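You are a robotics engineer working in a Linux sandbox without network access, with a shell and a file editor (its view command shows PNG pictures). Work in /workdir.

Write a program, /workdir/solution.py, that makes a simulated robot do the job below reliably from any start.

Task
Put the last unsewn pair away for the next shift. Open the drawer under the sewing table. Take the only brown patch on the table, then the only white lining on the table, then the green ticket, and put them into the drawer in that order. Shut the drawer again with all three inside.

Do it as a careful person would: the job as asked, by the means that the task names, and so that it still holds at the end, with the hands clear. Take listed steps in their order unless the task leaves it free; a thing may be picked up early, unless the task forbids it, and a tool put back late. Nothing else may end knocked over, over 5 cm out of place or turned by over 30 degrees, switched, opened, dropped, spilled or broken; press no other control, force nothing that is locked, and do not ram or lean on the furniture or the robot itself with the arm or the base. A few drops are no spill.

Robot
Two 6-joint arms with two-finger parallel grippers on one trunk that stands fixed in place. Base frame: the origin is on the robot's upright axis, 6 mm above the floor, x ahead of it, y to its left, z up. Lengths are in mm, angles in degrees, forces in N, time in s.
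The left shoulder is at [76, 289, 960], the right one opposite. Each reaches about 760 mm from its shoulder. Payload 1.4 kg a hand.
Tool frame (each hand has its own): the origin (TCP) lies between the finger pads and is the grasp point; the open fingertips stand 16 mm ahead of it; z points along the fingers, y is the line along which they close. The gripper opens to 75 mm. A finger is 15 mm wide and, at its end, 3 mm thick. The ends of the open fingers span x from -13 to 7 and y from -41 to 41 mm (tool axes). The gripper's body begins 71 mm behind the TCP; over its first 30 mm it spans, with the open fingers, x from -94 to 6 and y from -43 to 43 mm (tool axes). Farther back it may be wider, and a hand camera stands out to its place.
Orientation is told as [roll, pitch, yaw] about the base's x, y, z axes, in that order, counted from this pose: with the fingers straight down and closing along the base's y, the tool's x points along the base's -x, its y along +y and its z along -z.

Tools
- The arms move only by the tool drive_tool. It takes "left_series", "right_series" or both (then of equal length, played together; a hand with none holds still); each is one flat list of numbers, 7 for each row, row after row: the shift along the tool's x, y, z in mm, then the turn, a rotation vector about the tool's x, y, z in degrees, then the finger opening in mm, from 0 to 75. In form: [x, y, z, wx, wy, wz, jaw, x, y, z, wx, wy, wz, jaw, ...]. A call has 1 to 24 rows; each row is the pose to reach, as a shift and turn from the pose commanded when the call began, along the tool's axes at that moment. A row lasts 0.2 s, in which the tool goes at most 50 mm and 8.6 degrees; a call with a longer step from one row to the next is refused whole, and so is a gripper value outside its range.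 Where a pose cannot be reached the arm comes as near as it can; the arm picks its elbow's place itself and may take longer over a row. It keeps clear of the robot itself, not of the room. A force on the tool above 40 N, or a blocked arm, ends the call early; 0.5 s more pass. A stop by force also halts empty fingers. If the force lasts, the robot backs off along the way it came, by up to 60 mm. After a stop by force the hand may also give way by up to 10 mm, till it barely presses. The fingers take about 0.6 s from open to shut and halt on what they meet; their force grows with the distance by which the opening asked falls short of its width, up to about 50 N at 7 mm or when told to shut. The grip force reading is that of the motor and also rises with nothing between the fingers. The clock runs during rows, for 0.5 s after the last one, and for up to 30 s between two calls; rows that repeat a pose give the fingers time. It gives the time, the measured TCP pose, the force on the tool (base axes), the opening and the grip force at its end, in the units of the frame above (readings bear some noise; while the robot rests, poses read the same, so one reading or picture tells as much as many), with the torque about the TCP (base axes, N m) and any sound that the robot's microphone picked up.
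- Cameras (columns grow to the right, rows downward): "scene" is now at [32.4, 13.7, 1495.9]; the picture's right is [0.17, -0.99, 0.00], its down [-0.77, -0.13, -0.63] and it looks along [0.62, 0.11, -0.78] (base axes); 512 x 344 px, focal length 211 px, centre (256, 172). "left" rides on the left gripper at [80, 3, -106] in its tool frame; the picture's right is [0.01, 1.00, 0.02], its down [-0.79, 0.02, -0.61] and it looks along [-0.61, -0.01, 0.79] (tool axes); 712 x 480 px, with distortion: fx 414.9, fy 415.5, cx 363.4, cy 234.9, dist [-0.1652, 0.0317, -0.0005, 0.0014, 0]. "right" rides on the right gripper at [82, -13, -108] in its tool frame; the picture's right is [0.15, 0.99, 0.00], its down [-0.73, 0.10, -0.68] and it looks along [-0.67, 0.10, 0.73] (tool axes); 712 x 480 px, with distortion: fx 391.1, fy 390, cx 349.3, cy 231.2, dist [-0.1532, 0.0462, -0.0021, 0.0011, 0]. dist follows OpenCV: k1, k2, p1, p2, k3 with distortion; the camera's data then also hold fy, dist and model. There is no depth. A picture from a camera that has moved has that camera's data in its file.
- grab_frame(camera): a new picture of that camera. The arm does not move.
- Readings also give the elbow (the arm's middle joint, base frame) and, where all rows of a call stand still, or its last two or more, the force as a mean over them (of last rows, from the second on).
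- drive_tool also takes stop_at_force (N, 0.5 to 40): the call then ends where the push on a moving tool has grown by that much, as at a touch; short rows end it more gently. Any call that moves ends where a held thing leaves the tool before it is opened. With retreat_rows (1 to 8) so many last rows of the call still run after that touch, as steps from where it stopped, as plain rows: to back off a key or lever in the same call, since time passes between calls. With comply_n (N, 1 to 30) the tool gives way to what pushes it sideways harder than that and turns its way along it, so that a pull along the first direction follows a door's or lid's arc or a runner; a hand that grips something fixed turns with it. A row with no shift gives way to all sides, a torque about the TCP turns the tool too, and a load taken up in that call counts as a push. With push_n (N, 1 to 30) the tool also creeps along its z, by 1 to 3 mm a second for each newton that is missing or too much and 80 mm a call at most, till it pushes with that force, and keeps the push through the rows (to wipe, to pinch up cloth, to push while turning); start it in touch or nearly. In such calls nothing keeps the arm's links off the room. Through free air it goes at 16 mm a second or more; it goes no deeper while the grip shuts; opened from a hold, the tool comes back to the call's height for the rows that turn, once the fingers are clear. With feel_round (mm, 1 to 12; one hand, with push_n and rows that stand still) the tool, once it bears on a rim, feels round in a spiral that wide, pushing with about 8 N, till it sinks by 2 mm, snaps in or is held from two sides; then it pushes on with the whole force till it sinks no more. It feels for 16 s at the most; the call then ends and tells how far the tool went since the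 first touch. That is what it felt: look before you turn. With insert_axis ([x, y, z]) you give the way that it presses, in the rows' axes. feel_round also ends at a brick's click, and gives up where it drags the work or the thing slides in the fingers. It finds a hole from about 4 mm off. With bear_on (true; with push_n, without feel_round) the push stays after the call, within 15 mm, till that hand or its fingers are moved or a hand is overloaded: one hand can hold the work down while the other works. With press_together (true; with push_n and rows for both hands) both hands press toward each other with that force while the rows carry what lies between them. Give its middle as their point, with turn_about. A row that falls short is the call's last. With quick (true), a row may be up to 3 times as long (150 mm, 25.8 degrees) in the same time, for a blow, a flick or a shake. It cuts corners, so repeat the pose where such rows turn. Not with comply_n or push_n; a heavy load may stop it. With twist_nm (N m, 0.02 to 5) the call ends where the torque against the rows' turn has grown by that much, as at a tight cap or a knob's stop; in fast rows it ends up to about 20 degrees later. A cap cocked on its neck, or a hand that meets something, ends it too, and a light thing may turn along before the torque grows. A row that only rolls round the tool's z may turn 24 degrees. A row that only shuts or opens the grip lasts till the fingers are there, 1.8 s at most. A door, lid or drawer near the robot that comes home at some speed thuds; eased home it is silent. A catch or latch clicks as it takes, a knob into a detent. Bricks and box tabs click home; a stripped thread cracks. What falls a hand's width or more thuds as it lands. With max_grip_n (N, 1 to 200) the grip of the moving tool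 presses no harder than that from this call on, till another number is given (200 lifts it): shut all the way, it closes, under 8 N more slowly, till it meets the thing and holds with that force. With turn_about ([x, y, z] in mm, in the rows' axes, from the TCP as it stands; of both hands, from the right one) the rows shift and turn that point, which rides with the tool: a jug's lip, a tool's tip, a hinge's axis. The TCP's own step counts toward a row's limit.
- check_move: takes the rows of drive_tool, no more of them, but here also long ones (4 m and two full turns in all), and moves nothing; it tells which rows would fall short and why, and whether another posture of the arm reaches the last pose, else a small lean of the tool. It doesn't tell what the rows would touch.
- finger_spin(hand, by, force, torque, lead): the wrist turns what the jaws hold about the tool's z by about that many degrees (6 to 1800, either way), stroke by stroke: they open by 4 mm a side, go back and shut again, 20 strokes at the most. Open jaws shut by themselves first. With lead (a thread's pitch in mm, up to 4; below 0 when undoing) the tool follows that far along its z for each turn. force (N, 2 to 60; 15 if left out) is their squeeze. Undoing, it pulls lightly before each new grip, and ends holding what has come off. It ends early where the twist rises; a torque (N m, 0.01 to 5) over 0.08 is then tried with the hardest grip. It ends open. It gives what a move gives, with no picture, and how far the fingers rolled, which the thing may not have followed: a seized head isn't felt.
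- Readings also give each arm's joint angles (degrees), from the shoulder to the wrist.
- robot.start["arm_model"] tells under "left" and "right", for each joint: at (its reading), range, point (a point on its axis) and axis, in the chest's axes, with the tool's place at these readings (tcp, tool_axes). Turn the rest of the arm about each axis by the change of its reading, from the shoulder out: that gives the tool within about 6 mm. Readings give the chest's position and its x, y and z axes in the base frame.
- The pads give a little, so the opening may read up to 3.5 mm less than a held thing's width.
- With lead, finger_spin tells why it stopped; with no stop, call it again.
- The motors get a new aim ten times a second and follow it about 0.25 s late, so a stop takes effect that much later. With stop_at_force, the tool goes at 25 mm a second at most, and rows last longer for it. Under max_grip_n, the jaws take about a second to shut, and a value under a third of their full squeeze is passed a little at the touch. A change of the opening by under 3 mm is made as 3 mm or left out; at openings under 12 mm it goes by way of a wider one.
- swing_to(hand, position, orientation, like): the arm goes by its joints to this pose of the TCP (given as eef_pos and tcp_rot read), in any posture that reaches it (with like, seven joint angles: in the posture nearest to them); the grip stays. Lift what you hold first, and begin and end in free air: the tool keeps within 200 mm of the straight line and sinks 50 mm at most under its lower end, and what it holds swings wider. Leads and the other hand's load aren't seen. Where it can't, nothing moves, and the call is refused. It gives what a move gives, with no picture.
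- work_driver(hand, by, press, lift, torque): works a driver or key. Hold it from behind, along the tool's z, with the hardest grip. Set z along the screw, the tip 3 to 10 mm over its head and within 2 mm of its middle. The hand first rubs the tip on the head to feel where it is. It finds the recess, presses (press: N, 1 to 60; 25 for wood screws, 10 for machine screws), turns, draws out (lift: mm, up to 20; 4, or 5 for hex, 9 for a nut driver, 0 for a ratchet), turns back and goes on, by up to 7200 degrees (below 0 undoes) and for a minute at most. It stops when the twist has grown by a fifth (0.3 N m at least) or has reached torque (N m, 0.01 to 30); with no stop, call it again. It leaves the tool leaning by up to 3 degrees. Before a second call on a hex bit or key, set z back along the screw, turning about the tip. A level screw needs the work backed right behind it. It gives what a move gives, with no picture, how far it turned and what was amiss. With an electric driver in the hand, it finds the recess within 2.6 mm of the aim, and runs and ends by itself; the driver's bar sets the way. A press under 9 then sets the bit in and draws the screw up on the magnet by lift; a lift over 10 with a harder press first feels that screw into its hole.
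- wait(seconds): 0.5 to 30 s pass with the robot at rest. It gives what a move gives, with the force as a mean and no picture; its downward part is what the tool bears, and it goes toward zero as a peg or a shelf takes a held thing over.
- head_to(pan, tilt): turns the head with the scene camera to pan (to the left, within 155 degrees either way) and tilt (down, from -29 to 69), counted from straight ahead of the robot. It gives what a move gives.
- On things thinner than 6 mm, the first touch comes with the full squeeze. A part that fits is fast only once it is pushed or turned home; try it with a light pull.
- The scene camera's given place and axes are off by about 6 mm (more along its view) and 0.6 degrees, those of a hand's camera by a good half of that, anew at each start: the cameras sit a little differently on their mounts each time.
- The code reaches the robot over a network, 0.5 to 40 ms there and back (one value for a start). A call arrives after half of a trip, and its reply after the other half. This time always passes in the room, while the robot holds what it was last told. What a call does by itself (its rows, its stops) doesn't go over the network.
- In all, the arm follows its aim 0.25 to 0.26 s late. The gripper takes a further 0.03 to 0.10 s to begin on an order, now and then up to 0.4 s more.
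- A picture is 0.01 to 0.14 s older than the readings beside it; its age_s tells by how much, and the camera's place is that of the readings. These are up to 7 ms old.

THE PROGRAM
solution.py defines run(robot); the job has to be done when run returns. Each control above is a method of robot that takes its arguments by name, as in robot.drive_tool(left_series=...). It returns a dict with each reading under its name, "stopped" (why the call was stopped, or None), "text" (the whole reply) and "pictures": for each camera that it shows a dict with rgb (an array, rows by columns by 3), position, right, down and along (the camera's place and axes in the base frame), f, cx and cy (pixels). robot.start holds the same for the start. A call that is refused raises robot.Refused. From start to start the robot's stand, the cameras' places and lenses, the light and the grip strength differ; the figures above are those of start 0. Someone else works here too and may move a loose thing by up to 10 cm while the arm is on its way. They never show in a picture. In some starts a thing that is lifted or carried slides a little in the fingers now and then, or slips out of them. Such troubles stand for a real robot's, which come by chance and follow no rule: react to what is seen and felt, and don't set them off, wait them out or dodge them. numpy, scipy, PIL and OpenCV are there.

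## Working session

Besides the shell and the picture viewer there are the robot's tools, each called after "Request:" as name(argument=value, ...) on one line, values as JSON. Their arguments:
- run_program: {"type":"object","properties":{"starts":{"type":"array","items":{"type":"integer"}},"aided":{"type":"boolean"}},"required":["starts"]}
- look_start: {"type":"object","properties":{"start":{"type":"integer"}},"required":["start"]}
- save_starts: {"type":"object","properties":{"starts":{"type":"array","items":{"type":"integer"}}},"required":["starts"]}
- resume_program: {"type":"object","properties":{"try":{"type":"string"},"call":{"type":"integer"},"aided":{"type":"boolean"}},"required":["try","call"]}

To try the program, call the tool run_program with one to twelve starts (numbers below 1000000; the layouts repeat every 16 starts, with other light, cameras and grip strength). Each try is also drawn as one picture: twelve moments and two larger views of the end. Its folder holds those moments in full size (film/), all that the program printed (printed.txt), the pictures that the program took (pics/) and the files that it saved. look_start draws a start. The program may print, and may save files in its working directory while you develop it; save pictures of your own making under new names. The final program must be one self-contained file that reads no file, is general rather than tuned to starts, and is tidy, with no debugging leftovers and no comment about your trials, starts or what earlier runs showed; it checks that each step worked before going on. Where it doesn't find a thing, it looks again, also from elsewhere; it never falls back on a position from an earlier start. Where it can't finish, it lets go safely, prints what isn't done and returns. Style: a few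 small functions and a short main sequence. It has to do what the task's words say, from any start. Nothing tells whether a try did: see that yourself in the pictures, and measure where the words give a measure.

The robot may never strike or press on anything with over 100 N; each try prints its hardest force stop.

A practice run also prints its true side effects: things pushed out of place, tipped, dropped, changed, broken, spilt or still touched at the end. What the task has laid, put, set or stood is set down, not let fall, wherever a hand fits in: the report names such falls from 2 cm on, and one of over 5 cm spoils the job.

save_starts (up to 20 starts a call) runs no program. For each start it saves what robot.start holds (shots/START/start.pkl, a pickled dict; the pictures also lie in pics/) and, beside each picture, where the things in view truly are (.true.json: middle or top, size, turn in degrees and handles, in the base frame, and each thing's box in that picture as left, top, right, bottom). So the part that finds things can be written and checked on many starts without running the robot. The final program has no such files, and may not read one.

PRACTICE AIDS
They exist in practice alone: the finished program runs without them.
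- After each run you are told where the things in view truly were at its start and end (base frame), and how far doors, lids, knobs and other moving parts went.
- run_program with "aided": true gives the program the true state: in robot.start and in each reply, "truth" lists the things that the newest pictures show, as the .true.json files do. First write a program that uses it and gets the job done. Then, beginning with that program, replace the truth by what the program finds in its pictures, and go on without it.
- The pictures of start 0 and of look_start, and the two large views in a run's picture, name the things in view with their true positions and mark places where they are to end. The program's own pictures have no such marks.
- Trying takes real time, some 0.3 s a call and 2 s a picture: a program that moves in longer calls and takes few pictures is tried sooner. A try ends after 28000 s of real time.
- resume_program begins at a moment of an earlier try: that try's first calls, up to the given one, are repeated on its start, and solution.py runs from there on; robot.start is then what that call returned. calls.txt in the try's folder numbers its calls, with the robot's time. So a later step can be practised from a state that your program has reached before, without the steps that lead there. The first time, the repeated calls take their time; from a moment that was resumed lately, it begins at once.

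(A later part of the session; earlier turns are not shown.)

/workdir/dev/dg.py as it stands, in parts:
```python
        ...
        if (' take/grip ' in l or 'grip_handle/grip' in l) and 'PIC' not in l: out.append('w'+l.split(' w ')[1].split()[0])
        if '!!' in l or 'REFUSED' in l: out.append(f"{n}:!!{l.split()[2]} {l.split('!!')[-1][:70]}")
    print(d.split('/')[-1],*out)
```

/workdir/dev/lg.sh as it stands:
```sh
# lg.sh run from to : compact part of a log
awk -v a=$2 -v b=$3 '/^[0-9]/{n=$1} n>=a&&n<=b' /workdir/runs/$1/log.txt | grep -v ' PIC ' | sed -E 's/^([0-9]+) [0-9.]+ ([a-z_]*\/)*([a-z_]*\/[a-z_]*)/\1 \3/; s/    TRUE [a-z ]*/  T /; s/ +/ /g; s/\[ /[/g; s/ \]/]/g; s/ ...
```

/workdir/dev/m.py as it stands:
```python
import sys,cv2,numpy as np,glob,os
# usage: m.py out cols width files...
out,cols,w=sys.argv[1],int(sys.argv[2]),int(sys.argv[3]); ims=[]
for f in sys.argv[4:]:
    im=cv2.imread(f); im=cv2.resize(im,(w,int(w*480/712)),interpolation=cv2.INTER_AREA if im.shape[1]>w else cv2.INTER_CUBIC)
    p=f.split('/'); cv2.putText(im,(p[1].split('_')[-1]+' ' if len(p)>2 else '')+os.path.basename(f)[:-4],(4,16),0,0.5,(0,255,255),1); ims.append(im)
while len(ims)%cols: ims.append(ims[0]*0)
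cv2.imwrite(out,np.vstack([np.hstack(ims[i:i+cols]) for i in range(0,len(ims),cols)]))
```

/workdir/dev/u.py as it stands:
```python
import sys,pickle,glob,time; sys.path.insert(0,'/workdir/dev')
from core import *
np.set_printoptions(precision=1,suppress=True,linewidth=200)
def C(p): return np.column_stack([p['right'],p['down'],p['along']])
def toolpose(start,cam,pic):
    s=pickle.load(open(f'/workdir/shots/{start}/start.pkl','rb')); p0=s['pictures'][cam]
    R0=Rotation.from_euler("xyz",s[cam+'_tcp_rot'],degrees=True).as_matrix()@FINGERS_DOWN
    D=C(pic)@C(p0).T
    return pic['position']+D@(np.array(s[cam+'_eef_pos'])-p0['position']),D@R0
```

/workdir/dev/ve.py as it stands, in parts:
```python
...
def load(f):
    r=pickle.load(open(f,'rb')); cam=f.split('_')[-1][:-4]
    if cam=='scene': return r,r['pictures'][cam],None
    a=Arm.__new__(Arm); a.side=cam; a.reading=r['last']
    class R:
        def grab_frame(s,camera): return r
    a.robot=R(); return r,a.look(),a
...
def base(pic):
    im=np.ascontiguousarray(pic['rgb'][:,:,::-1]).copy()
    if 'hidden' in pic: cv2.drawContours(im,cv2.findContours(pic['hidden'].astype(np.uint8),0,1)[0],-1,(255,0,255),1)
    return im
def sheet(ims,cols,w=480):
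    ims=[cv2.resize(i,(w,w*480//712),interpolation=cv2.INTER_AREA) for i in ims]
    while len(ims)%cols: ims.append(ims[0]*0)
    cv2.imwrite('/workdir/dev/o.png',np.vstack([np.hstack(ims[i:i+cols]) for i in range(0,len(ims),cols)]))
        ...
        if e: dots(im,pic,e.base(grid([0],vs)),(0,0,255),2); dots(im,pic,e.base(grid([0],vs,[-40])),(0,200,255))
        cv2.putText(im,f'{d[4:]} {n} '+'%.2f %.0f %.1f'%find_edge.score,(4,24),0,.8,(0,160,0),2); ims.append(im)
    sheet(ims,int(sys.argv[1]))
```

Request:
run_program(starts=[5,0,3,11,14,12], aided=true)

```text
start 5: the program ran to its end; ended at 293 s after 231 calls; force stops 0; side effects: none; picture: runs/011_start5/film.png
truly, at the start (base frame, mm): table drawer middle [538.0, 49.0, 664.0], slid to 44.5 (shut 0.0, open 230.0); brown patch middle [576.0, -75.0, 760.0], its own corners [[494.0, -43.0, 760.0], [559.0, -161.0, 760.0], [658.0, -107.0, 760.0], [592.0, 12.0, 760.0]], 100% lying open; white lining middle [395.0, 152.0, 760.0], its own corners [[312.0, 171.0, 760.0], [391.0, 66.0, 760.0], [478.0, 140.0, 760.0], [398.0, 237.0, 760.0]], 100% lying open; green bundle ticket middle [524.0, 79.0, 760.0], its own corners [[499.0, 104.0, 760.0], [498.0, 52.0, 760.0], [550.0, 55.0, 760.0], [550.0, 107.0, 760.0]], 100% lying open; silver bobbin middle [437.0, -8.0, 657.0], turned 10.0 degrees; silver bobbin middle [411.0, 23.0, 657.0], turned -20.0 degrees; silver bobbin middle [386.0, 54.0, 657.0], turned -50.0 degrees; white tailor chalk middle [502.0, -71.0, 655.0], turned -50.0 degrees; gold bobbin middle [472.0, 21.0, 657.0], turned -10.0 degrees; gold bobbin middle [446.0, 51.0, 657.0], turned -30.0 degrees; gold bobbin middle [421.0, 82.0, 657.0], turned -50.0 degrees; grey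 tie strip middle [597.0, 84.0, 761.0], its own corners [[549.0, 51.0, 760.0], [576.0, 202.0, 760.0], [590.0, 201.0, 760.0], [555.0, 63.0, 760.0]], 100% lying open; thread take-up lever middle [742.0, -171.0, 991.0], turned to 0.0 degrees (shut -2.0, open 58.0); upper tension knob middle [748.0, -218.0, 984.0], turned to -0.0 degrees (shut -180.0, open 180.0)
truly, at the end (base frame, mm): table drawer middle [572.0, 78.0, 664.0], slid to 0.0 (shut 0.0, open 230.0); brown patch middle [554.0, 61.0, 657.0], its own corners [[476.0, 101.0, 663.0], [529.0, -23.0, 660.0], [632.0, 21.0, 653.0], [578.0, 146.0, 652.0]], 100% lying open; white lining middle [547.0, 47.0, 660.0], its own corners [[465.0, 65.0, 671.0], [545.0, -38.0, 660.0], [630.0, 37.0, 654.0], [548.0, 132.0, 653.0]], 100% lying open; green bundle ticket middle [567.0, 84.0, 657.0], its own corners [[537.0, 104.0, 655.0], [545.0, 53.0, 661.0], [596.0, 63.0, 659.0], [588.0, 114.0, 655.0]], 100% lying open
truly, parts that move: table drawer slides from 0 (shut) to 230 (open) mm: 44.5 at the start, -0 to 211.7 on the way, 0 at the end; thread take-up lever turns from -2 (shut) to 58 (open) degrees: 0 at the start, 0 to 0 on the way, 0 at the end; upper tension knob turns from -180 (shut) to 180 (open) degrees: -0 at the start, -0 to -0 on the way, -0 at the end; main tension knob turns from -180 (shut) to 180 (open) degrees: 0 at the start, 0 to 0 on the way, 0 at the end; bobbin slide plate slides from 0 (shut) to 50 (open) mm: 0 at the start, 0 to 0 on the way, 0 at the end; presser foot slides from 0 (shut) to 12 (open) mm: 12 at the start, 12 to 12 on the way, 12 at the end; foot pressure knob turns from -180 (shut) to 180 (open) degrees: 0 at the start, 0 to 0 on the way, 0 at the end; needle bar slides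 from -1 (shut) to 32 (open) mm: 0 at the start, 0 to 0 on the way, 0 at the end
The patch, the lining and the ticket lie in the shut drawer.

start 0: the program ran to its end; ended at 281 s after 226 calls; force stops 0; side effects: none; picture: runs/011_start0/film.png
truly, at the start (base frame, mm): table drawer middle [726.0, -92.0, 659.0], slid to 0.0 (shut 0.0, open 230.0); brown patch middle [639.0, -218.0, 755.0], its own corners [[592.0, -144.0, 755.0], [575.0, -278.0, 755.0], [687.0, -292.0, 755.0], [704.0, -157.0, 755.0]], 100% lying open; white lining middle [626.0, 72.0, 755.0], its own corners [[570.0, 136.0, 755.0], [573.0, 5.0, 755.0], [686.0, 13.0, 755.0], [678.0, 139.0, 755.0]], 100% lying open; green bundle ticket middle [688.0, -63.0, 755.0], its own corners [[682.0, -28.0, 755.0], [651.0, -69.0, 755.0], [694.0, -98.0, 755.0], [725.0, -56.0, 755.0]], 100% lying open; upper tension knob middle [695.0, -435.0, 979.0], turned to -0.0 degrees (shut -180.0, open 180.0); needle bar middle [765.0, -380.0, 831.0], slid to 0.0 (shut -1.0, open 32.0); bobbin slide plate middle [763.0, -340.0, 755.0], slid to 0.0 (shut 0.0, open 50.0); foot pressure knob middle [787.0, -376.0, 1026.0], turned to 0.0 degrees (shut -180.0, open 180.0); presser foot middle [777.0, -379.0, 796.0], slid to 12.0 (shut 0.0, open 12.0); grey tie strip middle [749.0, -102.0, 756.0], its own corners [[691.0, -100.0, 755.0], [802.0, 6.0, 755.0], [813.0, -3.0, 755.0], [703.0, -94.0, 755.0]], 100% lying open
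truly, at the end (base frame, mm): table drawer middle [726.0, -92.0, 659.0], slid to -0.0 (shut 0.0, open 230.0); brown patch middle [693.0, -77.0, 652.0], its own corners [[662.0, 4.0, 658.0], [619.0, -124.0, 654.0], [725.0, -159.0, 651.0], [767.0, -30.0, 647.0]], 100% lying open; drawer under the table top [690.0, -94.0, 647.0], turned -86.0 degrees; white lining middle [683.0, -114.0, 654.0], its own corners [[620.0, -57.0, 663.0], [639.0, -187.0, 654.0], [750.0, -164.0, 648.0], [726.0, -41.0, 649.0]], 100% lying open
truly, parts that move: table drawer slides from 0 (shut) to 230 (open) mm: 0 at the start, 0 to 214 on the way, -0 at the end; upper tension knob turns from -180 (shut) to 180 (open) degrees: -0 at the start, -0 to -0 on the way, -0 at the end; needle bar slides from -1 (shut) to 32 (open) mm: 0 at the start, 0 to 0 on the way, 0 at the end; bobbin slide plate slides from 0 (shut) to 50 (open) mm: 0 at the start, 0 to 0 on the way, 0 at the end; foot pressure knob turns from -180 (shut) to 180 (open) degrees: 0 at the start, 0 to 0 on the way, 0 at the end; presser foot slides from 0 (shut) to 12 (open) mm: 12 at the start, 12 to 12 on the way, 12 at the end; stitch length dial turns from -90 (shut) to 90 (open) degrees: -30 at the start, -30 to -30 on the way, -30 at the end; reverse lever turns from 0 (shut) to 25 (open) degrees: -0 at the start, -0 to -0 on the way, -0 at the end
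The patch, the lining and the ticket lie in the shut drawer.

start 3: the program ran to its end; ended at 314 s after 247 calls; force stops 0; side effects: none; picture: runs/011_start3/film.png
truly, at the start (base frame, mm): table drawer middle [538.0, -169.0, 672.0], slid to 33.2 (shut 0.0, open 230.0); brown patch middle [414.0, -221.0, 768.0], its own corners [[432.0, -135.0, 768.0], [326.0, -219.0, 768.0], [396.0, -307.0, 768.0], [502.0, -222.0, 768.0]], 100% lying open; white lining middle [606.0, -4.0, 768.0], its own corners [[611.0, 81.0, 768.0], [522.0, -15.0, 768.0], [609.0, -88.0, 768.0], [691.0, 7.0, 768.0]], 100% lying open; green bundle ticket middle [557.0, -144.0, 768.0], its own corners [[577.0, -114.0, 768.0], [526.0, -123.0, 768.0], [537.0, -173.0, 768.0], [588.0, -165.0, 768.0]], 100% lying open; upper tension knob middle [302.0, -415.0, 992.0], turned to -0.0 degrees (shut -180.0, open 180.0); main tension knob middle [309.0, -414.0, 877.0], turned to 0.0 degrees (shut -180.0, open 180.0); white tailor chalk middle [414.0, -154.0, 663.0], turned -131.0 degrees; bobbin slide plate middle [417.0, -394.0, 768.0], slid to 0.0 (shut 0.0, open 50.0); grey tie strip middle [574.0, -215.0, 769.0], its own corners [[533.0, -173.0, 768.0], [687.0, -174.0, 768.0], [688.0, -188.0, 768.0], [546.0, -177.0, 768.0]], 100% lying open; presser foot middle [400.0, -433.0, 809.0], slid to 12.0 (shut 0.0, open 12.0); silver bobbin middle [465.0, -80.0, 665.0], turned -71.0 degrees; feed dog middle [391.0, -425.0, 766.0], slid to 0.0 (shut -5.0, open 5.0); silver bobbin middle [491.0, -50.0, 665.0], turned -101.0 degrees; silver bobbin middle [517.0, -19.0, 665.0], turned -131.0 degrees; gold bobbin middle [551.0, -49.0, 665.0], turned -131.0 degrees
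truly, at the end (base frame, mm): table drawer middle [563.0, -191.0, 672.0], slid to 0.0 (shut 0.0, open 230.0); brown patch middle [553.0, -174.0, 665.0], its own corners [[578.0, -90.0, 670.0], [466.0, -165.0, 668.0], [527.0, -258.0, 661.0], [640.0, -183.0, 660.0]], 100% lying open; white lining middle [541.0, -161.0, 668.0], its own corners [[534.0, -78.0, 680.0], [459.0, -185.0, 669.0], [557.0, -244.0, 662.0], [622.0, -137.0, 661.0]], 100% lying open; green bundle ticket middle [568.0, -177.0, 665.0], its own corners [[580.0, -144.0, 664.0], [533.0, -164.0, 671.0], [555.0, -210.0, 666.0], [602.0, -191.0, 663.0]], 100% lying open; winder latch middle [255.0, -598.0, 1030.0], turned to 0.0 degrees (shut 0.0, open 22.0); gold bobbin middle [269.0, -579.0, 1032.0], turned -131.0 degrees; bobbin winder spindle middle [269.0, -579.0, 1027.0], turned to 0.0 degrees (shut 0.0, open 360.0); slower key middle [86.0, -646.0, 982.0], slid to -0.0 (shut 0.0, open 2.0); faster key middle [67.0, -667.0, 982.0], slid to -0.0 (shut 0.0, open 2.0); upper tension knob middle [302.0, -415.0, 992.0], turned to -0.0 degrees (shut -180.0, open 180.0); counter reset key middle [49.0, -688.0, 982.0], slid to -0.0 (shut 0.0, open 2.0); stitch length dial middle [137.0, -616.0, 908.0], turned to -30.0 degrees (shut -90.0, open 90.0); lamp key middle [49.0, -688.0, 946.0], slid to -0.0 (shut 0.0, open 2.0); foot pressure knob middle [409.0, -437.0, 1039.0], turned to 0.0 degrees (shut -180.0, open 180.0); handwheel middle [113.0, -749.0, 964.0], turned to -0.0 degrees (shut 0.0, open 360.0); reverse lever middle [116.0, -626.0, 841.0], turned to -0.0 degrees (shut 0.0, open 25.0)
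truly, parts that move: table drawer slides from 0 (shut) to 230 (open) mm: 33.2 at the start, -0 to 213.9 on the way, 0 at the end; upper tension knob turns from -180 (shut) to 180 (open) degrees: -0 at the start, -0 to -0 on the way, -0 at the end; main tension knob turns from -180 (shut) to 180 (open) degrees: 0 at the start, 0 to 0 on the way, 0 at the end; bobbin slide plate slides from 0 (shut) to 50 (open) mm: 0 at the start, 0 to 0 on the way, 0 at the end; presser foot slides from 0 (shut) to 12 (open) mm: 12 at the start, 12 to 12 on the way, 12 at the end; feed dog slides from -5 (shut) to 5 (open) mm: 0 at the start, 0 to 0 on the way, 0 at the end; winder latch turns from 0 (shut) to 22 (open) degrees: 0 at the start, 0 to 0 on the way, 0 at the end; stitch length dial turns from -90 (shut) to 90 (open) degrees: -30 at the start, -30 to -30 on the way, -30 at the end
The patch, the lining and the ticket lie in the shut drawer.

start 11: the program ran to its end; ended at 284 s after 243 calls; force stops 0; side effects: none; picture: runs/011_start11/film.png
truly, at the start (base frame, mm): table drawer middle [513.0, 12.0, 659.0], slid to 37.7 (shut 0.0, open 230.0); brown patch middle [556.0, -113.0, 756.0], its own corners [[472.0, -88.0, 756.0], [547.0, -200.0, 756.0], [641.0, -138.0, 756.0], [566.0, -25.0, 756.0]], 100% lying open; white lining middle [358.0, 98.0, 756.0], its own corners [[274.0, 111.0, 756.0], [361.0, 13.0, 756.0], [442.0, 93.0, 756.0], [354.0, 183.0, 756.0]], 100% lying open; green bundle ticket middle [493.0, 37.0, 755.0], its own corners [[465.0, 59.0, 755.0], [469.0, 7.0, 755.0], [520.0, 14.0, 755.0], [516.0, 66.0, 755.0]], 100% lying open; silver bobbin middle [390.0, -24.0, 653.0], turned -16.0 degrees; silver bobbin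 middle [417.0, -53.0, 653.0], turned 14.0 degrees; silver bobbin middle [362.0, 5.0, 653.0], turned -46.0 degrees; grey tie strip middle [565.0, 47.0, 757.0], its own corners [[519.0, 10.0, 756.0], [535.0, 163.0, 756.0], [548.0, 163.0, 756.0], [524.0, 23.0, 756.0]], 100% lying open; white tailor chalk middle [487.0, -110.0, 651.0], turned -46.0 degrees
truly, at the end (base frame, mm): table drawer middle [540.0, 39.0, 659.0], slid to 0.0 (shut 0.0, open 230.0); brown patch middle [514.0, 44.0, 652.0], its own corners [[434.0, 80.0, 654.0], [494.0, -41.0, 659.0], [594.0, 8.0, 649.0], [534.0, 129.0, 648.0]], 100% lying open; white lining middle [540.0, 22.0, 653.0], its own corners [[458.0, 39.0, 660.0], [540.0, -64.0, 657.0], [624.0, 12.0, 648.0], [541.0, 107.0, 649.0]], 100% lying open; green bundle ticket middle [533.0, 37.0, 653.0], its own corners [[500.0, 50.0, 652.0], [519.0, 2.0, 655.0], [566.0, 23.0, 654.0], [547.0, 71.0, 651.0]], 100% lying open
truly, parts that move: table drawer slides from 0 (shut) to 230 (open) mm: 37.7 at the start, -0 to 210.2 on the way, 0 at the end; bobbin slide plate slides from 0 (shut) to 50 (open) mm: 0 at the start, 0 to 0 on the way, 0 at the end; feed dog slides from -5 (shut) to 5 (open) mm: 0 at the start, 0 to 0 on the way, 0 at the end; presser foot slides from 0 (shut) to 12 (open) mm: 12 at the start, 12 to 12 on the way, 12 at the end; upper tension knob turns from -180 (shut) to 180 (open) degrees: -0 at the start, -0 to -0 on the way, -0 at the end; foot pressure knob turns from -180 (shut) to 180 (open) degrees: 0 at the start, 0 to 0 on the way, 0 at the end; needle bar slides from -1 (shut) to 32 (open) mm: 0 at the start, 0 to 0 on the way, 0 at the end; foot lifter lever turns from 0 (shut) to 80 (open) degrees: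 80 at the start, 80 to 80 on the way, 80 at the end
The patch, the lining and the ticket lie in the shut drawer.

start 14: the program ran to its end; ended at 348 s after 275 calls; force stops 0; side effects: none; picture: runs/011_start14/film.png
truly, at the start (base frame, mm): table drawer middle [603.0, -137.0, 668.0], slid to 43.0 (shut 0.0, open 230.0); brown patch middle [555.0, -258.0, 764.0], its own corners [[510.0, -182.0, 764.0], [488.0, -316.0, 764.0], [599.0, -334.0, 764.0], [621.0, -200.0, 764.0]], 100% lying open; white lining middle [552.0, 32.0, 764.0], its own corners [[499.0, 98.0, 764.0], [497.0, -33.0, 764.0], [610.0, -29.0, 764.0], [607.0, 97.0, 764.0]], 100% lying open; green bundle ticket middle [609.0, -105.0, 764.0], its own corners [[604.0, -70.0, 764.0], [572.0, -110.0, 764.0], [614.0, -140.0, 764.0], [646.0, -99.0, 764.0]], 100% lying open; silver bobbin middle [486.0, -40.0, 661.0], turned -89.0 degrees; silver bobbin middle [488.0, -120.0, 661.0], turned -29.0 degrees; silver bobbin middle [487.0, -80.0, 661.0], turned -59.0 degrees; white tailor chalk middle [500.0, -209.0, 659.0], turned -89.0 degrees; gold bobbin middle [531.0, -39.0, 661.0], turned -89.0 degrees; gold bobbin middle [533.0, -119.0, 661.0], turned -49.0 degrees; gold bobbin middle [532.0, -79.0, 661.0], turned -69.0 degrees; thread take-up lever middle [626.0, -436.0, 996.0], turned to 0.0 degrees (shut -2.0, open 58.0); upper tension knob middle [602.0, -477.0, 988.0], turned to -0.0 degrees (shut -180.0, open 180.0); grey tie strip middle [669.0, -146.0, 765.0], its own corners [[611.0, -142.0, 764.0], [726.0, -41.0, 764.0], [736.0, -50.0, 764.0], [623.0, -136.0, 764.0]], 100% lying open
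truly, at the end (base frame, mm): table drawer middle [646.0, -136.0, 668.0], slid to 0.0 (shut 0.0, open 230.0); brown patch middle [629.0, -136.0, 661.0], its own corners [[577.0, -66.0, 669.0], [571.0, -201.0, 663.0], [683.0, -205.0, 656.0], [688.0, -70.0, 656.0]], 100% lying open; drawer under the table top [610.0, -137.0, 656.0], turned -89.0 degrees; green bundle ticket middle [603.0, -151.0, 667.0], its own corners [[600.0, -116.0, 667.0], [568.0, -155.0, 676.0], [607.0, -186.0, 666.0], [640.0, -147.0, 662.0]], 100% lying open
truly, parts that move: table drawer slides from 0 (shut) to 230 (open) mm: 43 at the start, -0 to 177.3 on the way, 0 at the end; thread take-up lever turns from -2 (shut) to 58 (open) degrees: 0 at the start, 0 to 0 on the way, 0 at the end; upper tension knob turns from -180 (shut) to 180 (open) degrees: -0 at the start, -0 to -0 on the way, -0 at the end; main tension knob turns from -180 (shut) to 180 (open) degrees: 0 at the start, 0 to 0 on the way, 0 at the end; foot pressure knob turns from -180 (shut) to 180 (open) degrees: 0 at the start, 0 to 0 on the way, 0 at the end; bobbin slide plate slides from 0 (shut) to 50 (open) mm: 0 at the start, 0 to 0 on the way, 0 at the end; feed dog slides from -5 (shut) to 5 (open) mm: 0 at the start, 0 to 0 on the way, 0 at the end; needle bar slides from -1 (shut) to 32 (open) mm: 0 at the start, 0 to 0 on the way, 0 at the end
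The patch, the lining and the ticket lie in the shut drawer.

start 12: the program ran to its end; ended at 275 s after 230 calls; force stops 0; side effects: none; picture: runs/011_start12/film.png
truly, at the start (base frame, mm): table drawer middle [409.0, 478.0, 659.0], slid to 0.0 (shut 0.0, open 230.0); brown patch middle [526.0, 380.0, 755.0], its own corners [[448.0, 340.0, 755.0], [580.0, 311.0, 755.0], [604.0, 420.0, 755.0], [472.0, 450.0, 755.0]], 100% lying open; white lining middle [237.0, 393.0, 755.0], its own corners [[167.0, 344.0, 755.0], [298.0, 334.0, 755.0], [301.0, 448.0, 755.0], [175.0, 452.0, 755.0]], 100% lying open; green bundle ticket middle [376.0, 443.0, 755.0], its own corners [[341.0, 440.0, 755.0], [380.0, 406.0, 755.0], [412.0, 446.0, 755.0], [373.0, 480.0, 755.0]], 100% lying open; grey tie strip middle [421.0, 500.0, 756.0], its own corners [[414.0, 442.0, 755.0], [319.0, 563.0, 755.0], [329.0, 573.0, 755.0], [409.0, 455.0, 755.0]], 100% lying open
truly, at the end (base frame, mm): table drawer middle [409.0, 478.0, 659.0], slid to 0.0 (shut 0.0, open 230.0); brown patch middle [416.0, 467.0, 652.0], its own corners [[343.0, 420.0, 659.0], [477.0, 403.0, 654.0], [490.0, 514.0, 647.0], [355.0, 530.0, 647.0]], 100% lying open; drawer under the table top [408.0, 442.0, 647.0], turned -2.0 degrees; white lining middle [448.0, 460.0, 653.0], its own corners [[365.0, 442.0, 656.0], [482.0, 381.0, 654.0], [529.0, 485.0, 649.0], [415.0, 538.0, 648.0]], 100% lying open; green bundle ticket middle [432.0, 474.0, 653.0], its own corners [[406.0, 451.0, 655.0], [457.0, 446.0, 656.0], [459.0, 497.0, 650.0], [407.0, 502.0, 650.0]], 100% lying open
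truly, parts that move: table drawer slides from 0 (shut) to 230 (open) mm: 0 at the start, 0 to 203.9 on the way, 0 at the end; bobbin slide plate slides from 0 (shut) to 50 (open) mm: 0 at the start, 0 to 0 on the way, 0 at the end; needle bar slides from -1 (shut) to 32 (open) mm: 0 at the start, 0 to 0 on the way, 0 at the end; presser foot slides from 0 (shut) to 12 (open) mm: 12 at the start, 12 to 12 on the way, 12 at the end; foot pressure knob turns from -180 (shut) to 180 (open) degrees: 0 at the start, 0 to 0 on the way, 0 at the end; main tension knob turns from -180 (shut) to 180 (open) degrees: 0 at the start, 0 to 0 on the way, 0 at the end; foot lifter lever turns from 0 (shut) to 80 (open) degrees: 80 at the start, 80 to 80 on the way, 80 at the end; feed dog slides from -5 (shut) to 5 (open) mm: 0 at the start, 0 to 0 on the way, 0 at the end
The patch, the lining and the ticket lie in the shut drawer.
```

```bash
cd /workdir && python3 - <<'E'
s=open('dev/dg.py').read()
s=s.replace("        if '!!' in l or","""        if ' take/grip PIC' in l or ' lay/grip PIC' in l:
            m=re.search(r'top (\\S+)',L[i+1]); out.append('top'+(m.group(1) if m else '?'))
        if '!!' in l or""")
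open('dev/dg.py','w').write(s)
E
python3 dev/dg.py 011
```

```text
011_start0 
  6:Hr215,42,70,0,-90 h1.08 h0.97 w9.8 
  25:Sr65,0,50 48:Tr-95,24,0,-90,-115,70 over=18 w1.7 top13 top-94 IN brown [ -50   18 -105] 
  81:Sl65,-15,-50 111:Tl90,12,-15,90,-100,60 over=21 w1.7 top12 top-79 IN white [ -69  -16 -102] 
  143:Sr45,15,50 172:Tr17,18,0,-90,-70,50 over=16 w1.4 top9 top-100 IN green [ -58  -10 -102] 
  205:Hr0,70,42,0,-90 h0.78 h1.07 w9.8
011_start11 
  6:Hr215,42,35,30,90 h1.31 h1.30 w9.9 19:!!open_drawer/move_drawer/shift  right hand out of reach, approached as far as the arm can: row 4 (row 
  24:Sr75,0,-35 47:Tr-96,24,0,90,-115,70 over=15 w1.5 top11 top-89 IN brown [ -55   21 -103] 
  81:Sr75,0,35 115:Tr-44,30,0,90,-100,70 over=11 w1.5 top17 top-89 IN white [ -49  -13 -102] 
  149:Sr65,0,35 187:Tr-41,30,0,90,-70,50 over=19 w1.3 top15 top-99 IN green [ -52    3 -102] 
  221:Hr0,70,42,30,90 h1.56 h1.26 w9.9
011_start12 pullNone 
  13:Hl215,42,70,0,90 h1.22 h1.23 w9.6 
  33:Sl75,0,35 59:Tl-76,24,-15,90,-100,70 over=14 w1.5 top18 top-82 IN brown [ -51   -7 -103] 
  89:Sl95,15,-35 
  91:Sl75,30,35 117:Tl90,30,0,90,-115,70 over=17 w1.5 top15 top-94 IN white [ -57  -39 -102] 
  148:Sl75,0,35 178:Tl27,24,-15,90,-70,60 over=21 w1.2 top16 top-99 IN green [ -42  -23 -102] 
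  207:Hl0,60,42,0,90 h1.60 h1.48 w9.6 222:!!move_drawer/touch/shift  heard: thud
011_start14 
  19:Hl200,42,80,0,90 h1.45 h1.63 w10.2 31:!!open_drawer/move_drawer/shift  left hand out of reach, approached as far as the arm can: row 2 (row  32:!!open_drawer/move_drawer/shift  left hand out of reach, approached as far as the arm can: row 1 (row  33:!!open_drawer/move_drawer/shift  left hand out of reach, approached as far as the arm can: row 1 (row  34:!!open_drawer/move_drawer/shift  left hand out of reach, approached as far as the arm can: row 1 (row  35:!!open_drawer/move_drawer/shift  left hand out of reach, approached as far as the arm can: row 1 (row  36:!!open_drawer/move_drawer/relax  left hand out of reach, approached as far as the arm can: row 11 (row 39:!!use/park/travel  left hand out of reach, approached as far as the arm can: row 3 (row  
  42:Sr75,0,35 65:Tr-90,24,-15,-90,-85,70 over=11 w1.6 top10 top-93 IN brown [ -30    2 -102] 
  94:Sr65,15,50 114:Tr110,24,0,-90,-85,70 over=19 w1.6 top14 top-77 IN white [-46  -8 -99] 
  142:Sr65,15,50 
  157:Sr65,0,65 
  160:Sr65,0,35 
  193:Sr55,0,-65 224:Tr38,24,-15,-90,-70,70 over=22 w1.2 top13 top-87 IN green [-46 -14 -97] 
  254:Hr0,70,42,-15,-90 h0.98 h0.97 w9.9 268:!!move_drawer/touch/shift  heard: thud
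011_start3 
  7:Hl215,42,80,-30,90 h0.88 h0.95 w9.7 
  25:Sr75,0,35 49:Tr-42,30,0,-90,-115,70 over=17 w1.7 top12 top-93 IN brown [ -56    7 -104] 
  82:Sl55,15,50 
  85:Sr65,15,35 125:Tr80,24,15,-90,-115,70 over=11 w1.5 top12 top-80 IN white [ -72    8 -101] 
  161:Sr75,15,35 190:Tl47,24,0,-90,-70,50 over=16 w1.3 top18 top-97 IN green [ -55   13 -103] 
  227:Hl0,80,42,-30,90 h1.26 h0.82 w9.4 239:!!move_drawer/touch/shift  heard: thud
011_start5 
  6:Hr215,42,80,15,-90 h1.39 h1.10 w9.6 
  24:Sr65,0,-35 47:Tr-88,24,0,90,-115,70 over=24 w1.7 top20 top-76 IN brown [ -61   -5 -103] 
  77:Sr65,0,35 110:Tl22,24,-15,90,-115,70 over=16 w1.7 top13 top-82 IN white [ -76  -10 -101] 
  144:Sl75,-15,35 178:Tl13,24,-15,90,-70,60 over=20 w1.3 top14 top-98 IN green [ -45    9 -103] 
  209:Hr0,80,42,15,-90 h1.37 h0.85 w9.9 224:!!move_drawer/touch/shift  heard: thud
```

```bash
cd /workdir && sh dev/lg.sh 011_start12 216 224 | grep -v ' T '; sh dev/lg.sh 011_start5 219 226| grep -v ' T '; echo; sh dev/lg.sh 011_start14 1 19 | grep -e find_table -e find_pull; sh dev/lg.sh 011_start12 1 13 | grep -e find_table -e find_pull;  sh dev/lg.sh 011_start14 29 39 300 | sed 's/left hand out of reach, approached as far as the arm can//' | cut -c1-230; sh dev/lg.sh 011_start14 142 193 110| grep -v -e touch/ -e park -e find_pull -e in_drawer -e 'top -' | head -70
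```

```text
216 grip_handle/grip l [-215 4 -93] aim [3 0 0] [60 0 90] F [-2 -2 2] w 9 60
217 shut_drawer/move_drawer l [-56 3 -90] aim [28 -7 8] [48 1 90] F [-11 -4 0] w 9 60
218 move_drawer/shift l [-28 3 -90] aim [25 -7 8] [47 1 90] F [-9 -1 0] w 9 60
219 touch/shift l [-22 3 -91] aim [25 -7 8] [47 1 90] F [-10 0 0] w 9 60
220 touch/shift l [-15 2 -91] aim [25 -8 8] [47 1 90] F [-10 0 2] w 9 60
221 touch/shift l [-10 2 -90] aim [25 -8 8] [47 1 90] F [-9 -2 2] w 9 60
222 touch/shift l [-3 2 -91] aim [24 -7 8] [47 1 90] F [-10 -1 1] w 9 60 !! heard: thud
223 touch/shift l [-2 2 -91] aim [29 -8 8] [47 1 90] F [-12 0 3] w 9 60
224 touch/shift l [-1 2 -91] aim [35 -8 8] [47 0 90] F [-15 0 3] w 9 60
219 move_drawer/shift r [-25 5 -101] aim [13 0 3] [44 15 -90] F [-11 -1 9] w 9 50
220 touch/shift r [-18 5 -101] aim [13 0 3] [44 15 -90] F [-10 1 9] w 9 50
221 touch/shift r [-12 5 -101] aim [13 0 3] [44 15 -90] F [-9 -1 8] w 9 50
222 touch/shift r [-6 5 -100] aim [12 0 2] [43 16 -90] F [-9 -1 8] w 9 50
223 touch/shift r [0 5 -100] aim [12 1 2] [44 16 -90] F [-9 -1 8] w 9 50
224 touch/shift r [3 5 -100] aim [15 0 2] [44 16 -90] F [-16 0 12] w 9 50 !! heard: thud
225 touch/shift r [3 5 -101] aim [21 0 3] [44 16 -90] F [-23 1 18] w 9 50
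226 move_drawer/relax r [2 4 -100] aim [1 1 0] [44 16 -90] F [-2 1 2] w 9 50

 > find_table 0.49 [33 536 -3] [0 0 -1]
 > find_table 0.63 None
 > find_table 0.52 [-4 916 -3] [0 0 104]
 > find_table 0.54 None
 > find_table 0.97 [19 4 -3] [0 0 -0]
 > find_table 0.99 [18 6 -3] [0 0 -0]
 > find_pull 42 0.89 [-56 -6 -82]
 > find_table 0.70 [-6 -58 5] [0 0 -0]
 > find_table 0.71 [-4 14 5] [0 0 -1]
 > find_pull None 0.13 [-17 6 -82]
 > find_table 0.74 [-4 14 5] [0 0 -1]
 > find_table 0.74 [-4 -11 5] [0 0 -1]
 > find_pull 2 0.83 [-16 8 -82]
29 open_drawer/move_drawer l [-171 -21 -79] aim [-54 10 -4] [71 -3 87] F [8 -2 -2] w 9 50
30 move_drawer/shift l [-197 -21 -79] aim [-53 10 -4] [71 -3 87] F [10 -10 -4] w 9 50
31 move_drawer/shift l [-206 -20 -78] aim [-68 10 -5] [72 -3 87] F [11 -13 -5] w 9 50 !! : row 2 (row 2: the arm would meet the robot's body; short by 4 mm and 0 degrees)
32 move_drawer/shift l [-207 -20 -79] aim [-86 10 -4] [72 -3 87] F [10 -8 -3] w 9 50 !! : row 1 (row 1: the arm would meet the robot's body; short by 6 mm and 0 degrees)
33 move_drawer/shift l [-207 -20 -79] aim [-104 11 -4] [72 -3 87] F [9 -7 -3] w 9 50 !! : row 1 (row 1: the arm would meet the robot's body; short by 6 mm and 0 degrees)
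34 move_drawer/shift l [-207 -20 -79] aim [-122 11 -4] [72 -3 87] F [10 -7 -3] w 9 50 !! : row 1 (row 1: the arm would meet the robot's body; short by 6 mm and 0 degrees)
35 move_drawer/shift l [-207 -20 -79] aim [-140 11 -4] [72 -3 87] F [10 -7 -3] w 9 50 !! : row 1 (row 1: the arm would meet the robot's body; short by 6 mm and 0 degrees)
36 move_drawer/relax l [-183 -21 -79] aim [-23 0 1] [79 -2 87] F [-8 0 3] w 9 50 !! : row 11 (row 11: the arm can't take that pose from this posture; short by 12 mm and 1 degrees)
37 move_drawer/grip l [-175 -21 -79] aim [-32 1 0] [77 -2 88] F [-6 1 3] w 29 0
38 move_drawer/shift l [-178 -12 -53] aim [-45 -6 22] [77 -1 88] F [3 -13 -4] w 29 0
39 park/travel l [-81 15 16] aim [112 392 242] [73 -3 77] F [-1 3 2] w 29 0 !! : row 3 (row 3: the arm can't take that pose from this posture; short by 12 mm and 1 degrees)
 T 168.0
 T [128 31 0] top 0 1 [125 67 0] [91 27 0] [133 -4 0] [166 36 0]
 > outline green ticket [96 -2] [166 60] mid [131 29]
 > choose the table's edge right [35 24 -15 -90 -70 70] room 29
 > choose the piece right [65 15 50] room 30
143 press_on/travel r [-10 -36 359] aim [4 3 1] [56 10 16] F [-6 -2 -8] w 0 39
144 press_on/travel r [147 31 79] aim [3 2 10] [66 14 50] F [13 3 -1] w 0 39
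 T [128 31 0] top 0 1 [125 67 0] [91 27 0] [133 -4 0] [166 36 0]
 > outline green ticket [70 2] [134 60] mid [102 31]
146 slide_to_edge/press_on r [133 31 46] aim [2 3 10] [66 14 51] F [8 1 -1] w 0 39
147 press_on/shift r [133 34 46] aim [5 3 7] [66 14 51] F [-10 -3 0] w 0 39
150 slide_to_edge/shift r [140 35 43] aim [-2 2 -9] [64 15 51] F [1 0 2] w 0 38
 T [128 31 0] top 0 1 [125 67 0] [91 27 0] [133 -4 0] [166 36 0]
 > find_edge 0.02 18 -5 None
 > outline green ticket [56 14] [108 60] mid [82 37]
152 slide_to_edge/relax r [139 35 42] aim [1 1 1] [64 15 51] F [4 1 0] w 0 39
153 slide_to_edge/shift r [139 35 68] aim [4 1 15] [65 14 51] F [1 0 -2] w 0 39
 T [128 31 0] top 0 1 [125 67 0] [91 27 0] [133 -4 0] [166 36 0]
 > find_edge 0.02 19 -4 None
 > outline green ticket [62 10] [116 60] mid [89 35]
 T 168.0
 T [128 31 0] top 0 1 [125 67 0] [91 27 0] [133 -4 0] [166 36 0]
 > outline green ticket [96 -4] [166 60] mid [131 28]
 > choose the table's edge right [5 24 -15 -90 -70 70] room 29
 > choose the piece right [65 0 65] room 30
158 press_on/travel r [-41 -27 372] aim [3 1 -1] [55 7 18] F [-6 -2 -7] w 0 39
159 press_on/travel r [147 33 104] aim [3 -1 6] [66 0 65] F [-1 -1 0] w 0 38
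 T [128 31 0] top 0 1 [125 67 0] [91 27 0] [133 -4 0] [166 36 0]
 > outline green ticket [68 18] [124 68] mid [96 43]
 > choose the piece right [65 0 35] room 30
161 press_on/travel r [113 46 101] aim [2 2 9] [66 0 36] F [-8 -4 -2] w 0 39
 T [128 31 0] top 0 1 [125 67 0] [91 27 0] [133 -4 0] [166 36 0]
 > outline green ticket [54 16] [108 68] mid [81 42]
163 slide_to_edge/press_on r [105 45 67] aim [3 2 10] [66 0 36] F [0 -1 -1] w 0 39
164 press_on/shift r [108 48 72] aim [2 1 1] [65 0 36] F [-8 -4 -1] w 0 39
180 slide_to_edge/shift r [111 50 5] aim [-1 -1 -17] [65 0 36] F [-2 0 7] w 0 39
 T [128 31 0] top 0 1 [125 67 0] [91 27 0] [133 -4 0] [166 36 0]
 > find_edge 0.02 24 -1 None
 > outline green ticket [78 -6] [144 64] mid [111 29]
182 slide_to_edge/shift r [110 51 6] aim [-19 -1 -18] [61 1 37] F [7 1 4] w 0 39
 T [128 31 0] top 0 1 [125 67 0] [91 27 0] [133 -4 0] [166 36 0]
 > find_edge 0.02 -17 1 None
 > outline green ticket [78 -6] [148 64] mid [113 29]
184 slide_to_edge/shift r [100 52 6] aim [-29 -2 -19] [59 0 38] F [8 2 2] w 0 38
 T [128 31 0] top 0 1 [125 67 0] [91 27 0] [133 -4 0] [166 36 0]
 > find_edge 0.08 -18 0 [1 53 2]
 > outline green ticket [96 -4] [170 64] mid [133 30]
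186 slide_to_edge/shift r [81 51 6] aim [-30 -1 -19] [59 0 38] F [7 2 2] w 0 38
 T [128 31 0] top 0 1 [125 67 0] [91 27 0] [133 -4 0] [166 36 0]
 > find_edge 0.21 0 -1 [1 52 2]
 > outline green ticket [112 26] [172 62] mid [142 44]
188 slide_to_edge/relax r [82 50 7] aim [-1 1 -1] [59 0 38] F [-2 -1 0] w 0 39
189 slide_to_edge/shift r [79 49 34] aim [4 3 12] [60 0 38] F [0 1 -2] w 0 39
 T [128 31 0] top 0 1 [125 67 0] [91 27 0] [133 -4 0] [166 36 0]
 > find_edge 0.21 3 0 [4 48 2]
 > outline green ticket [96 -10] [172 60] mid [134 25]
 T 168.0
 T [128 31 0] top 0 1 [125 67 0] [91 27 0] [133 -4 0] [166 36 0]
 > outline green ticket [96 -4] [166 60] mid [131 28]
 > choose the table's edge right [35 24 -15 -90 -70 70] room 29
 > choose the piece right [55 0 -65] room 30
```

```bash
cd /workdir; grep -h '!!' runs/011_start14/log.txt runs/011_start11/log.txt runs/010_start5/log.txt runs/009_start0/log.txt | grep -v thud | sed 's/ F .*!!/ !!/' | awk 'length>150' | cut -c1-620 | sed -n '1p;6,12p'; sh dev/lg.sh 011_start14 40 41 | head -2;  sh dev/lg.sh 011_start11 16 22 90; python3 dev/m.py dev/o.png 3 512 $(ls runs/011_start14/pics/*scene* | grep png | head -3) $(ls runs/011_start12/pics/*scene* | grep png| sed -n '2,4p')
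```

```text
31 50.6 open_drawer/move_drawer/shift l [-206.9  -20.8  -78.7] aim [-68  10  -5] [72 -3 87] !! left hand out of reach, approached as far as the arm can: row 2 (row 2: the arm would meet the robot's body; short by 4.0 mm and 0.0 degrees)
36 56.3 open_drawer/move_drawer/relax l [-183.9  -21.   -79.6] aim [-23   0   1] [79 -2 87] !! left hand out of reach, approached as far as the arm can: row 11 (row 11: the arm can't take that pose from this posture; short by 12.0 mm and 1.0 degrees)
39 60.2 use/park/travel l [-81.9  15.1  16.7] aim [112 392 242] [73 -3 77] !! left hand out of reach, approached as far as the arm can: row 3 (row 3: the arm can't take that pose from this posture; short by 12.0 mm and 1.0 degrees)
19 30.9 open_drawer/move_drawer/shift r [-246.5   -6.9  -68.7] aim [-11 -11   8] [34 30 94] !! right hand out of reach, approached as far as the arm can: row 4 (row 4: the arm would meet the robot's body; short by 14.0 mm and 0.0 degrees)
377 490.4 take l [-53.3 -29.4  28.9] aim [-36   2 -10] [ 19 -15  89] !! left hand out of reach, approached as far as the arm can: row 2 (row 2: the arm can't take that pose from this posture; short by 4.0 mm and 0.0 degrees)
378 493.2 use/park/travel l [56.1 -7.5 55.7] aim [248 324 239] [69 -6 67] !! stops so far: 1, the hardest at 44 N stopped in row 10 (left hand): the force on the tool passed its limit at 44 N (the readings are from after the stop); the commanded pose is now the measured one
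168 219.8 slide_to_edge/press_on/travel r [ 117.1 -228.4  176.3] aim [  36  272 -115] [48 -3 63] !! stops so far: 1, the hardest at 116 N stopped in row 6 (right hand): the force on the tool passed its limit at 116 N (the readings are from after the stop); the commanded pose is now the measured one
40 park/travel l [-8 295 264] aim [-229 352 139] [48 7 22] F [5 -6 4] w 29 0
 T 168.0
16 move_drawer/shift r [-221 6 -85] aim [-6 1 -4] [34 29 93] F [6 2 0] w 9 56
17 move_drawer/relax r [-220 6 -85] aim [0 0 0] [34 30 93] F [1 1 0] w 9 56
18 move_drawer/grip r [-220 6 -85] aim [0 0 0] [34 29 93] F [0 -1 -1] w 29 0
19 move_drawer/shift r [-246 -6 -68] aim [-11 -11 8] [34 30 94] F [1 0 -2] w 29 0 !! right
20 park/travel r [-387 -403 251] aim [-3 0 4] [67 -29 75] F [1 5 -4] w 29 0
21 park/travel r [-497 -186 470] aim [1 0 -3] [107 -47 114] F [-1 -3 7] w 29 0
22 park/travel r [-490 -158 414] aim [1 -1 -2] [104 -40 112] F [-1 -1 3] w 29 0
```

View /workdir/dev/o.png

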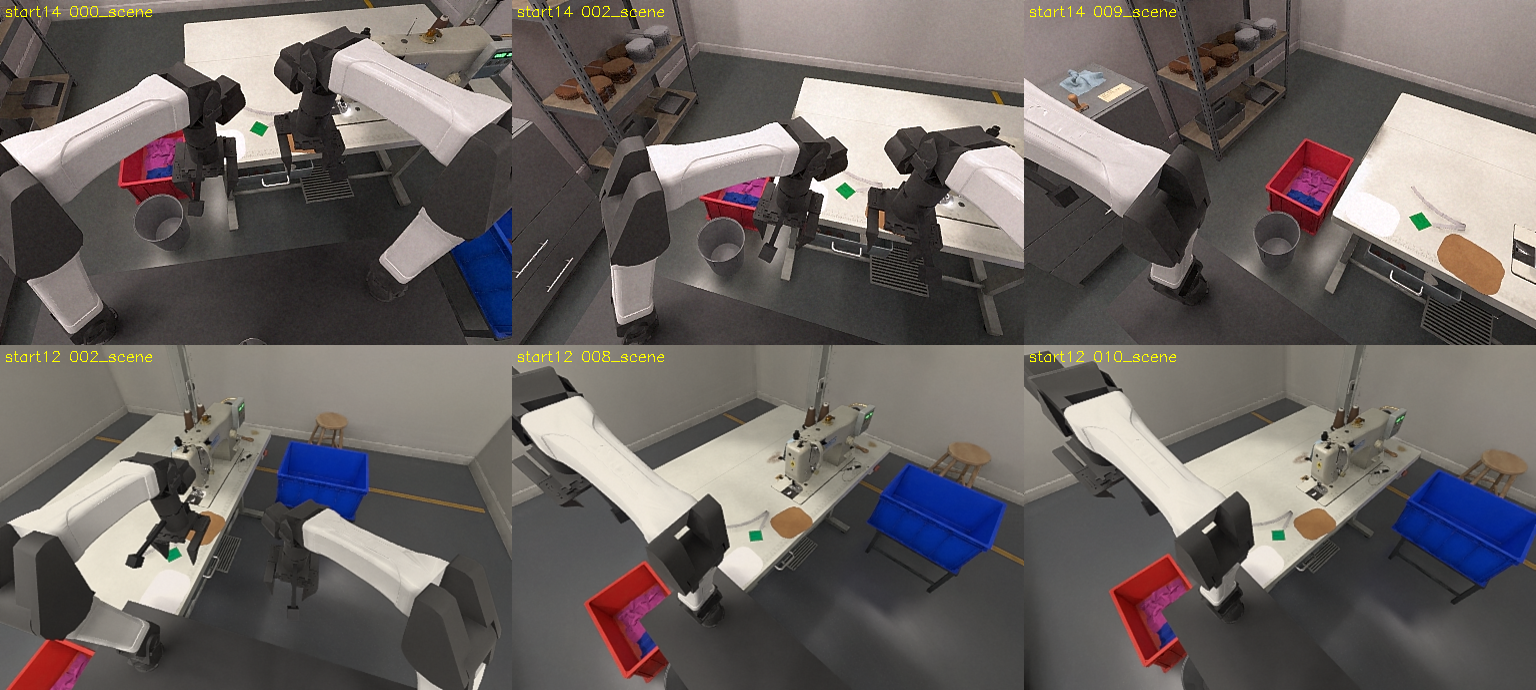

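```bash
cd /workdir/dev && cat > vf.py <<'E'
# vf.py cols width run:n,n ... : show stored frames
from ve import *
ims=[]
for a in sys.argv[3:]:
    d,ns=a.split(':')
    for n in ns.split(','):
        r,p,arm=load(glob.glob(f'/workdir/runs/{d}/f{int(n):03d}_*')[0]); im=base(p); cv2.putText(im,f'{d[4:]} {n}',(4,24),0,.8,(0,160,255),2); ims.append(im)
sheet(ims,int(sys.argv[1]),int(sys.argv[2]))
E
sh lg.sh 011_start14 194 212 100| grep -v -e touch/ -e park | head -20; sh lg.sh 011_start12 89 93 100| grep -e outline -e travel -e 'T \[7'; sh lg.sh 011_start3 82 87 100| grep -e outline -e travel -e 'T \[[0-9]'; python3 vf.py 4 380 011_start14:145,181 011_start12:91 011_start3:85
```

```text
194 press_on/travel r [-76 -14 369] aim [5 2 3] [53 11 -31] F [-4 -2 -6] w 0 38
195 press_on/travel r [151 35 76] aim [-1 -3 -10] [54 0 -64] F [4 2 2] w 0 39
 T [128 31 0] top 0 1 [125 67 0] [91 27 0] [133 -4 0] [166 36 0]
 > outline green ticket [76 0] [150 68] mid [113 34]
197 slide_to_edge/press_on r [142 35 41] aim [-1 0 -8] [55 0 -64] F [-5 -4 2] w 0 39
198 press_on/shift r [142 36 38] aim [-2 0 -9] [54 0 -64] F [3 1 2] w 0 38
206 slide_to_edge/shift r [148 38 7] aim [-8 -2 -20] [53 0 -64] F [-1 0 4] w 0 39
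 T [136 33 0] top 0 1 [133 68 0] [100 29 0] [141 -2 0] [174 38 0]
 > find_edge 0.00 13 2 None
 > outline green ticket [80 4] [154 70] mid [117 37]
208 slide_to_edge/shift r [138 38 7] aim [-18 -2 -20] [50 0 -64] F [6 2 2] w 0 39
 T [127 32 0] top 0 1 [124 68 0] [89 29 0] [131 -3 0] [165 37 0]
 > find_edge 0.00 -5 7 None
 > outline green ticket [72 2] [144 70] mid [108 36]
210 slide_to_edge/shift r [119 38 7] aim [-19 -2 -20] [50 0 -64] F [7 3 1] w 0 38
 T [107 33 0] top 0 1 [105 68 0] [71 29 0] [111 -2 0] [146 37 0]
 > find_edge 0.01 -1 3 None
 > outline green ticket [52 4] [124 70] mid [88 37]
212 slide_to_edge/shift r [99 38 7] aim [-19 -2 -20] [50 0 -64] F [6 3 1] w 0 39
 T [75 169 0] top 0 1 [24 238 0] [18 107 0] [132 107 0] [133 233 0]
 > outline white lining [10 98] [134 237] mid [72 168] 1.10 [124 139 0]
90 press_on/travel l [70 153 67] aim [0 1 -2] [95 14 -34] F [-1 2 2] w 0 46
 T [75 169 0] top 0 1 [24 238 0] [18 107 0] [132 107 0] [133 233 0]
 > outline white lining [15 113] [152 278] mid [84 196] 1.21 [133 163 -4]
92 press_on/travel l [82 181 65] aim [1 1 1] [75 29 35] F [0 1 -1] w 0 46
 T [75 169 0] top 0 1 [24 238 0] [18 107 0] [132 107 0] [133 233 0]
 > outline white lining [18 109] [170 234] mid [94 172] 1.31 [124 151 88]
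 T [75 169 0] top 0 1 [24 238 0] [19 107 0] [132 108 0] [133 233 0]
 T [143 54 0] top 0 1 [144 90 0] [106 55 0] [144 19 0] [181 55 0]
 > outline white lining [5 87] [142 252] mid [74 170] 1.60 [133 163 4]
83 press_on/travel l [-101 127 336] aim [5 0 1] [51 9 18] F [-6 0 -6] w 0 46
84 press_on/travel l [77 184 65] aim [-3 0 -9] [54 15 50] F [5 0 2] w 0 46
 T [75 169 0] top 0 1 [24 238 0] [19 107 0] [132 108 0] [133 233 0]
 > outline white lining [22 55] [181 212] mid [102 134] 1.16 [153 156 86]
86 park/travel l [-291 136 398] aim [-1 2 1] [50 14 -15] F [2 0 5] w 0 46
87 park/travel l [-542 308 399] aim [-2 -1 0] [92 42 -92] F [2 2 3] w 0 46
```

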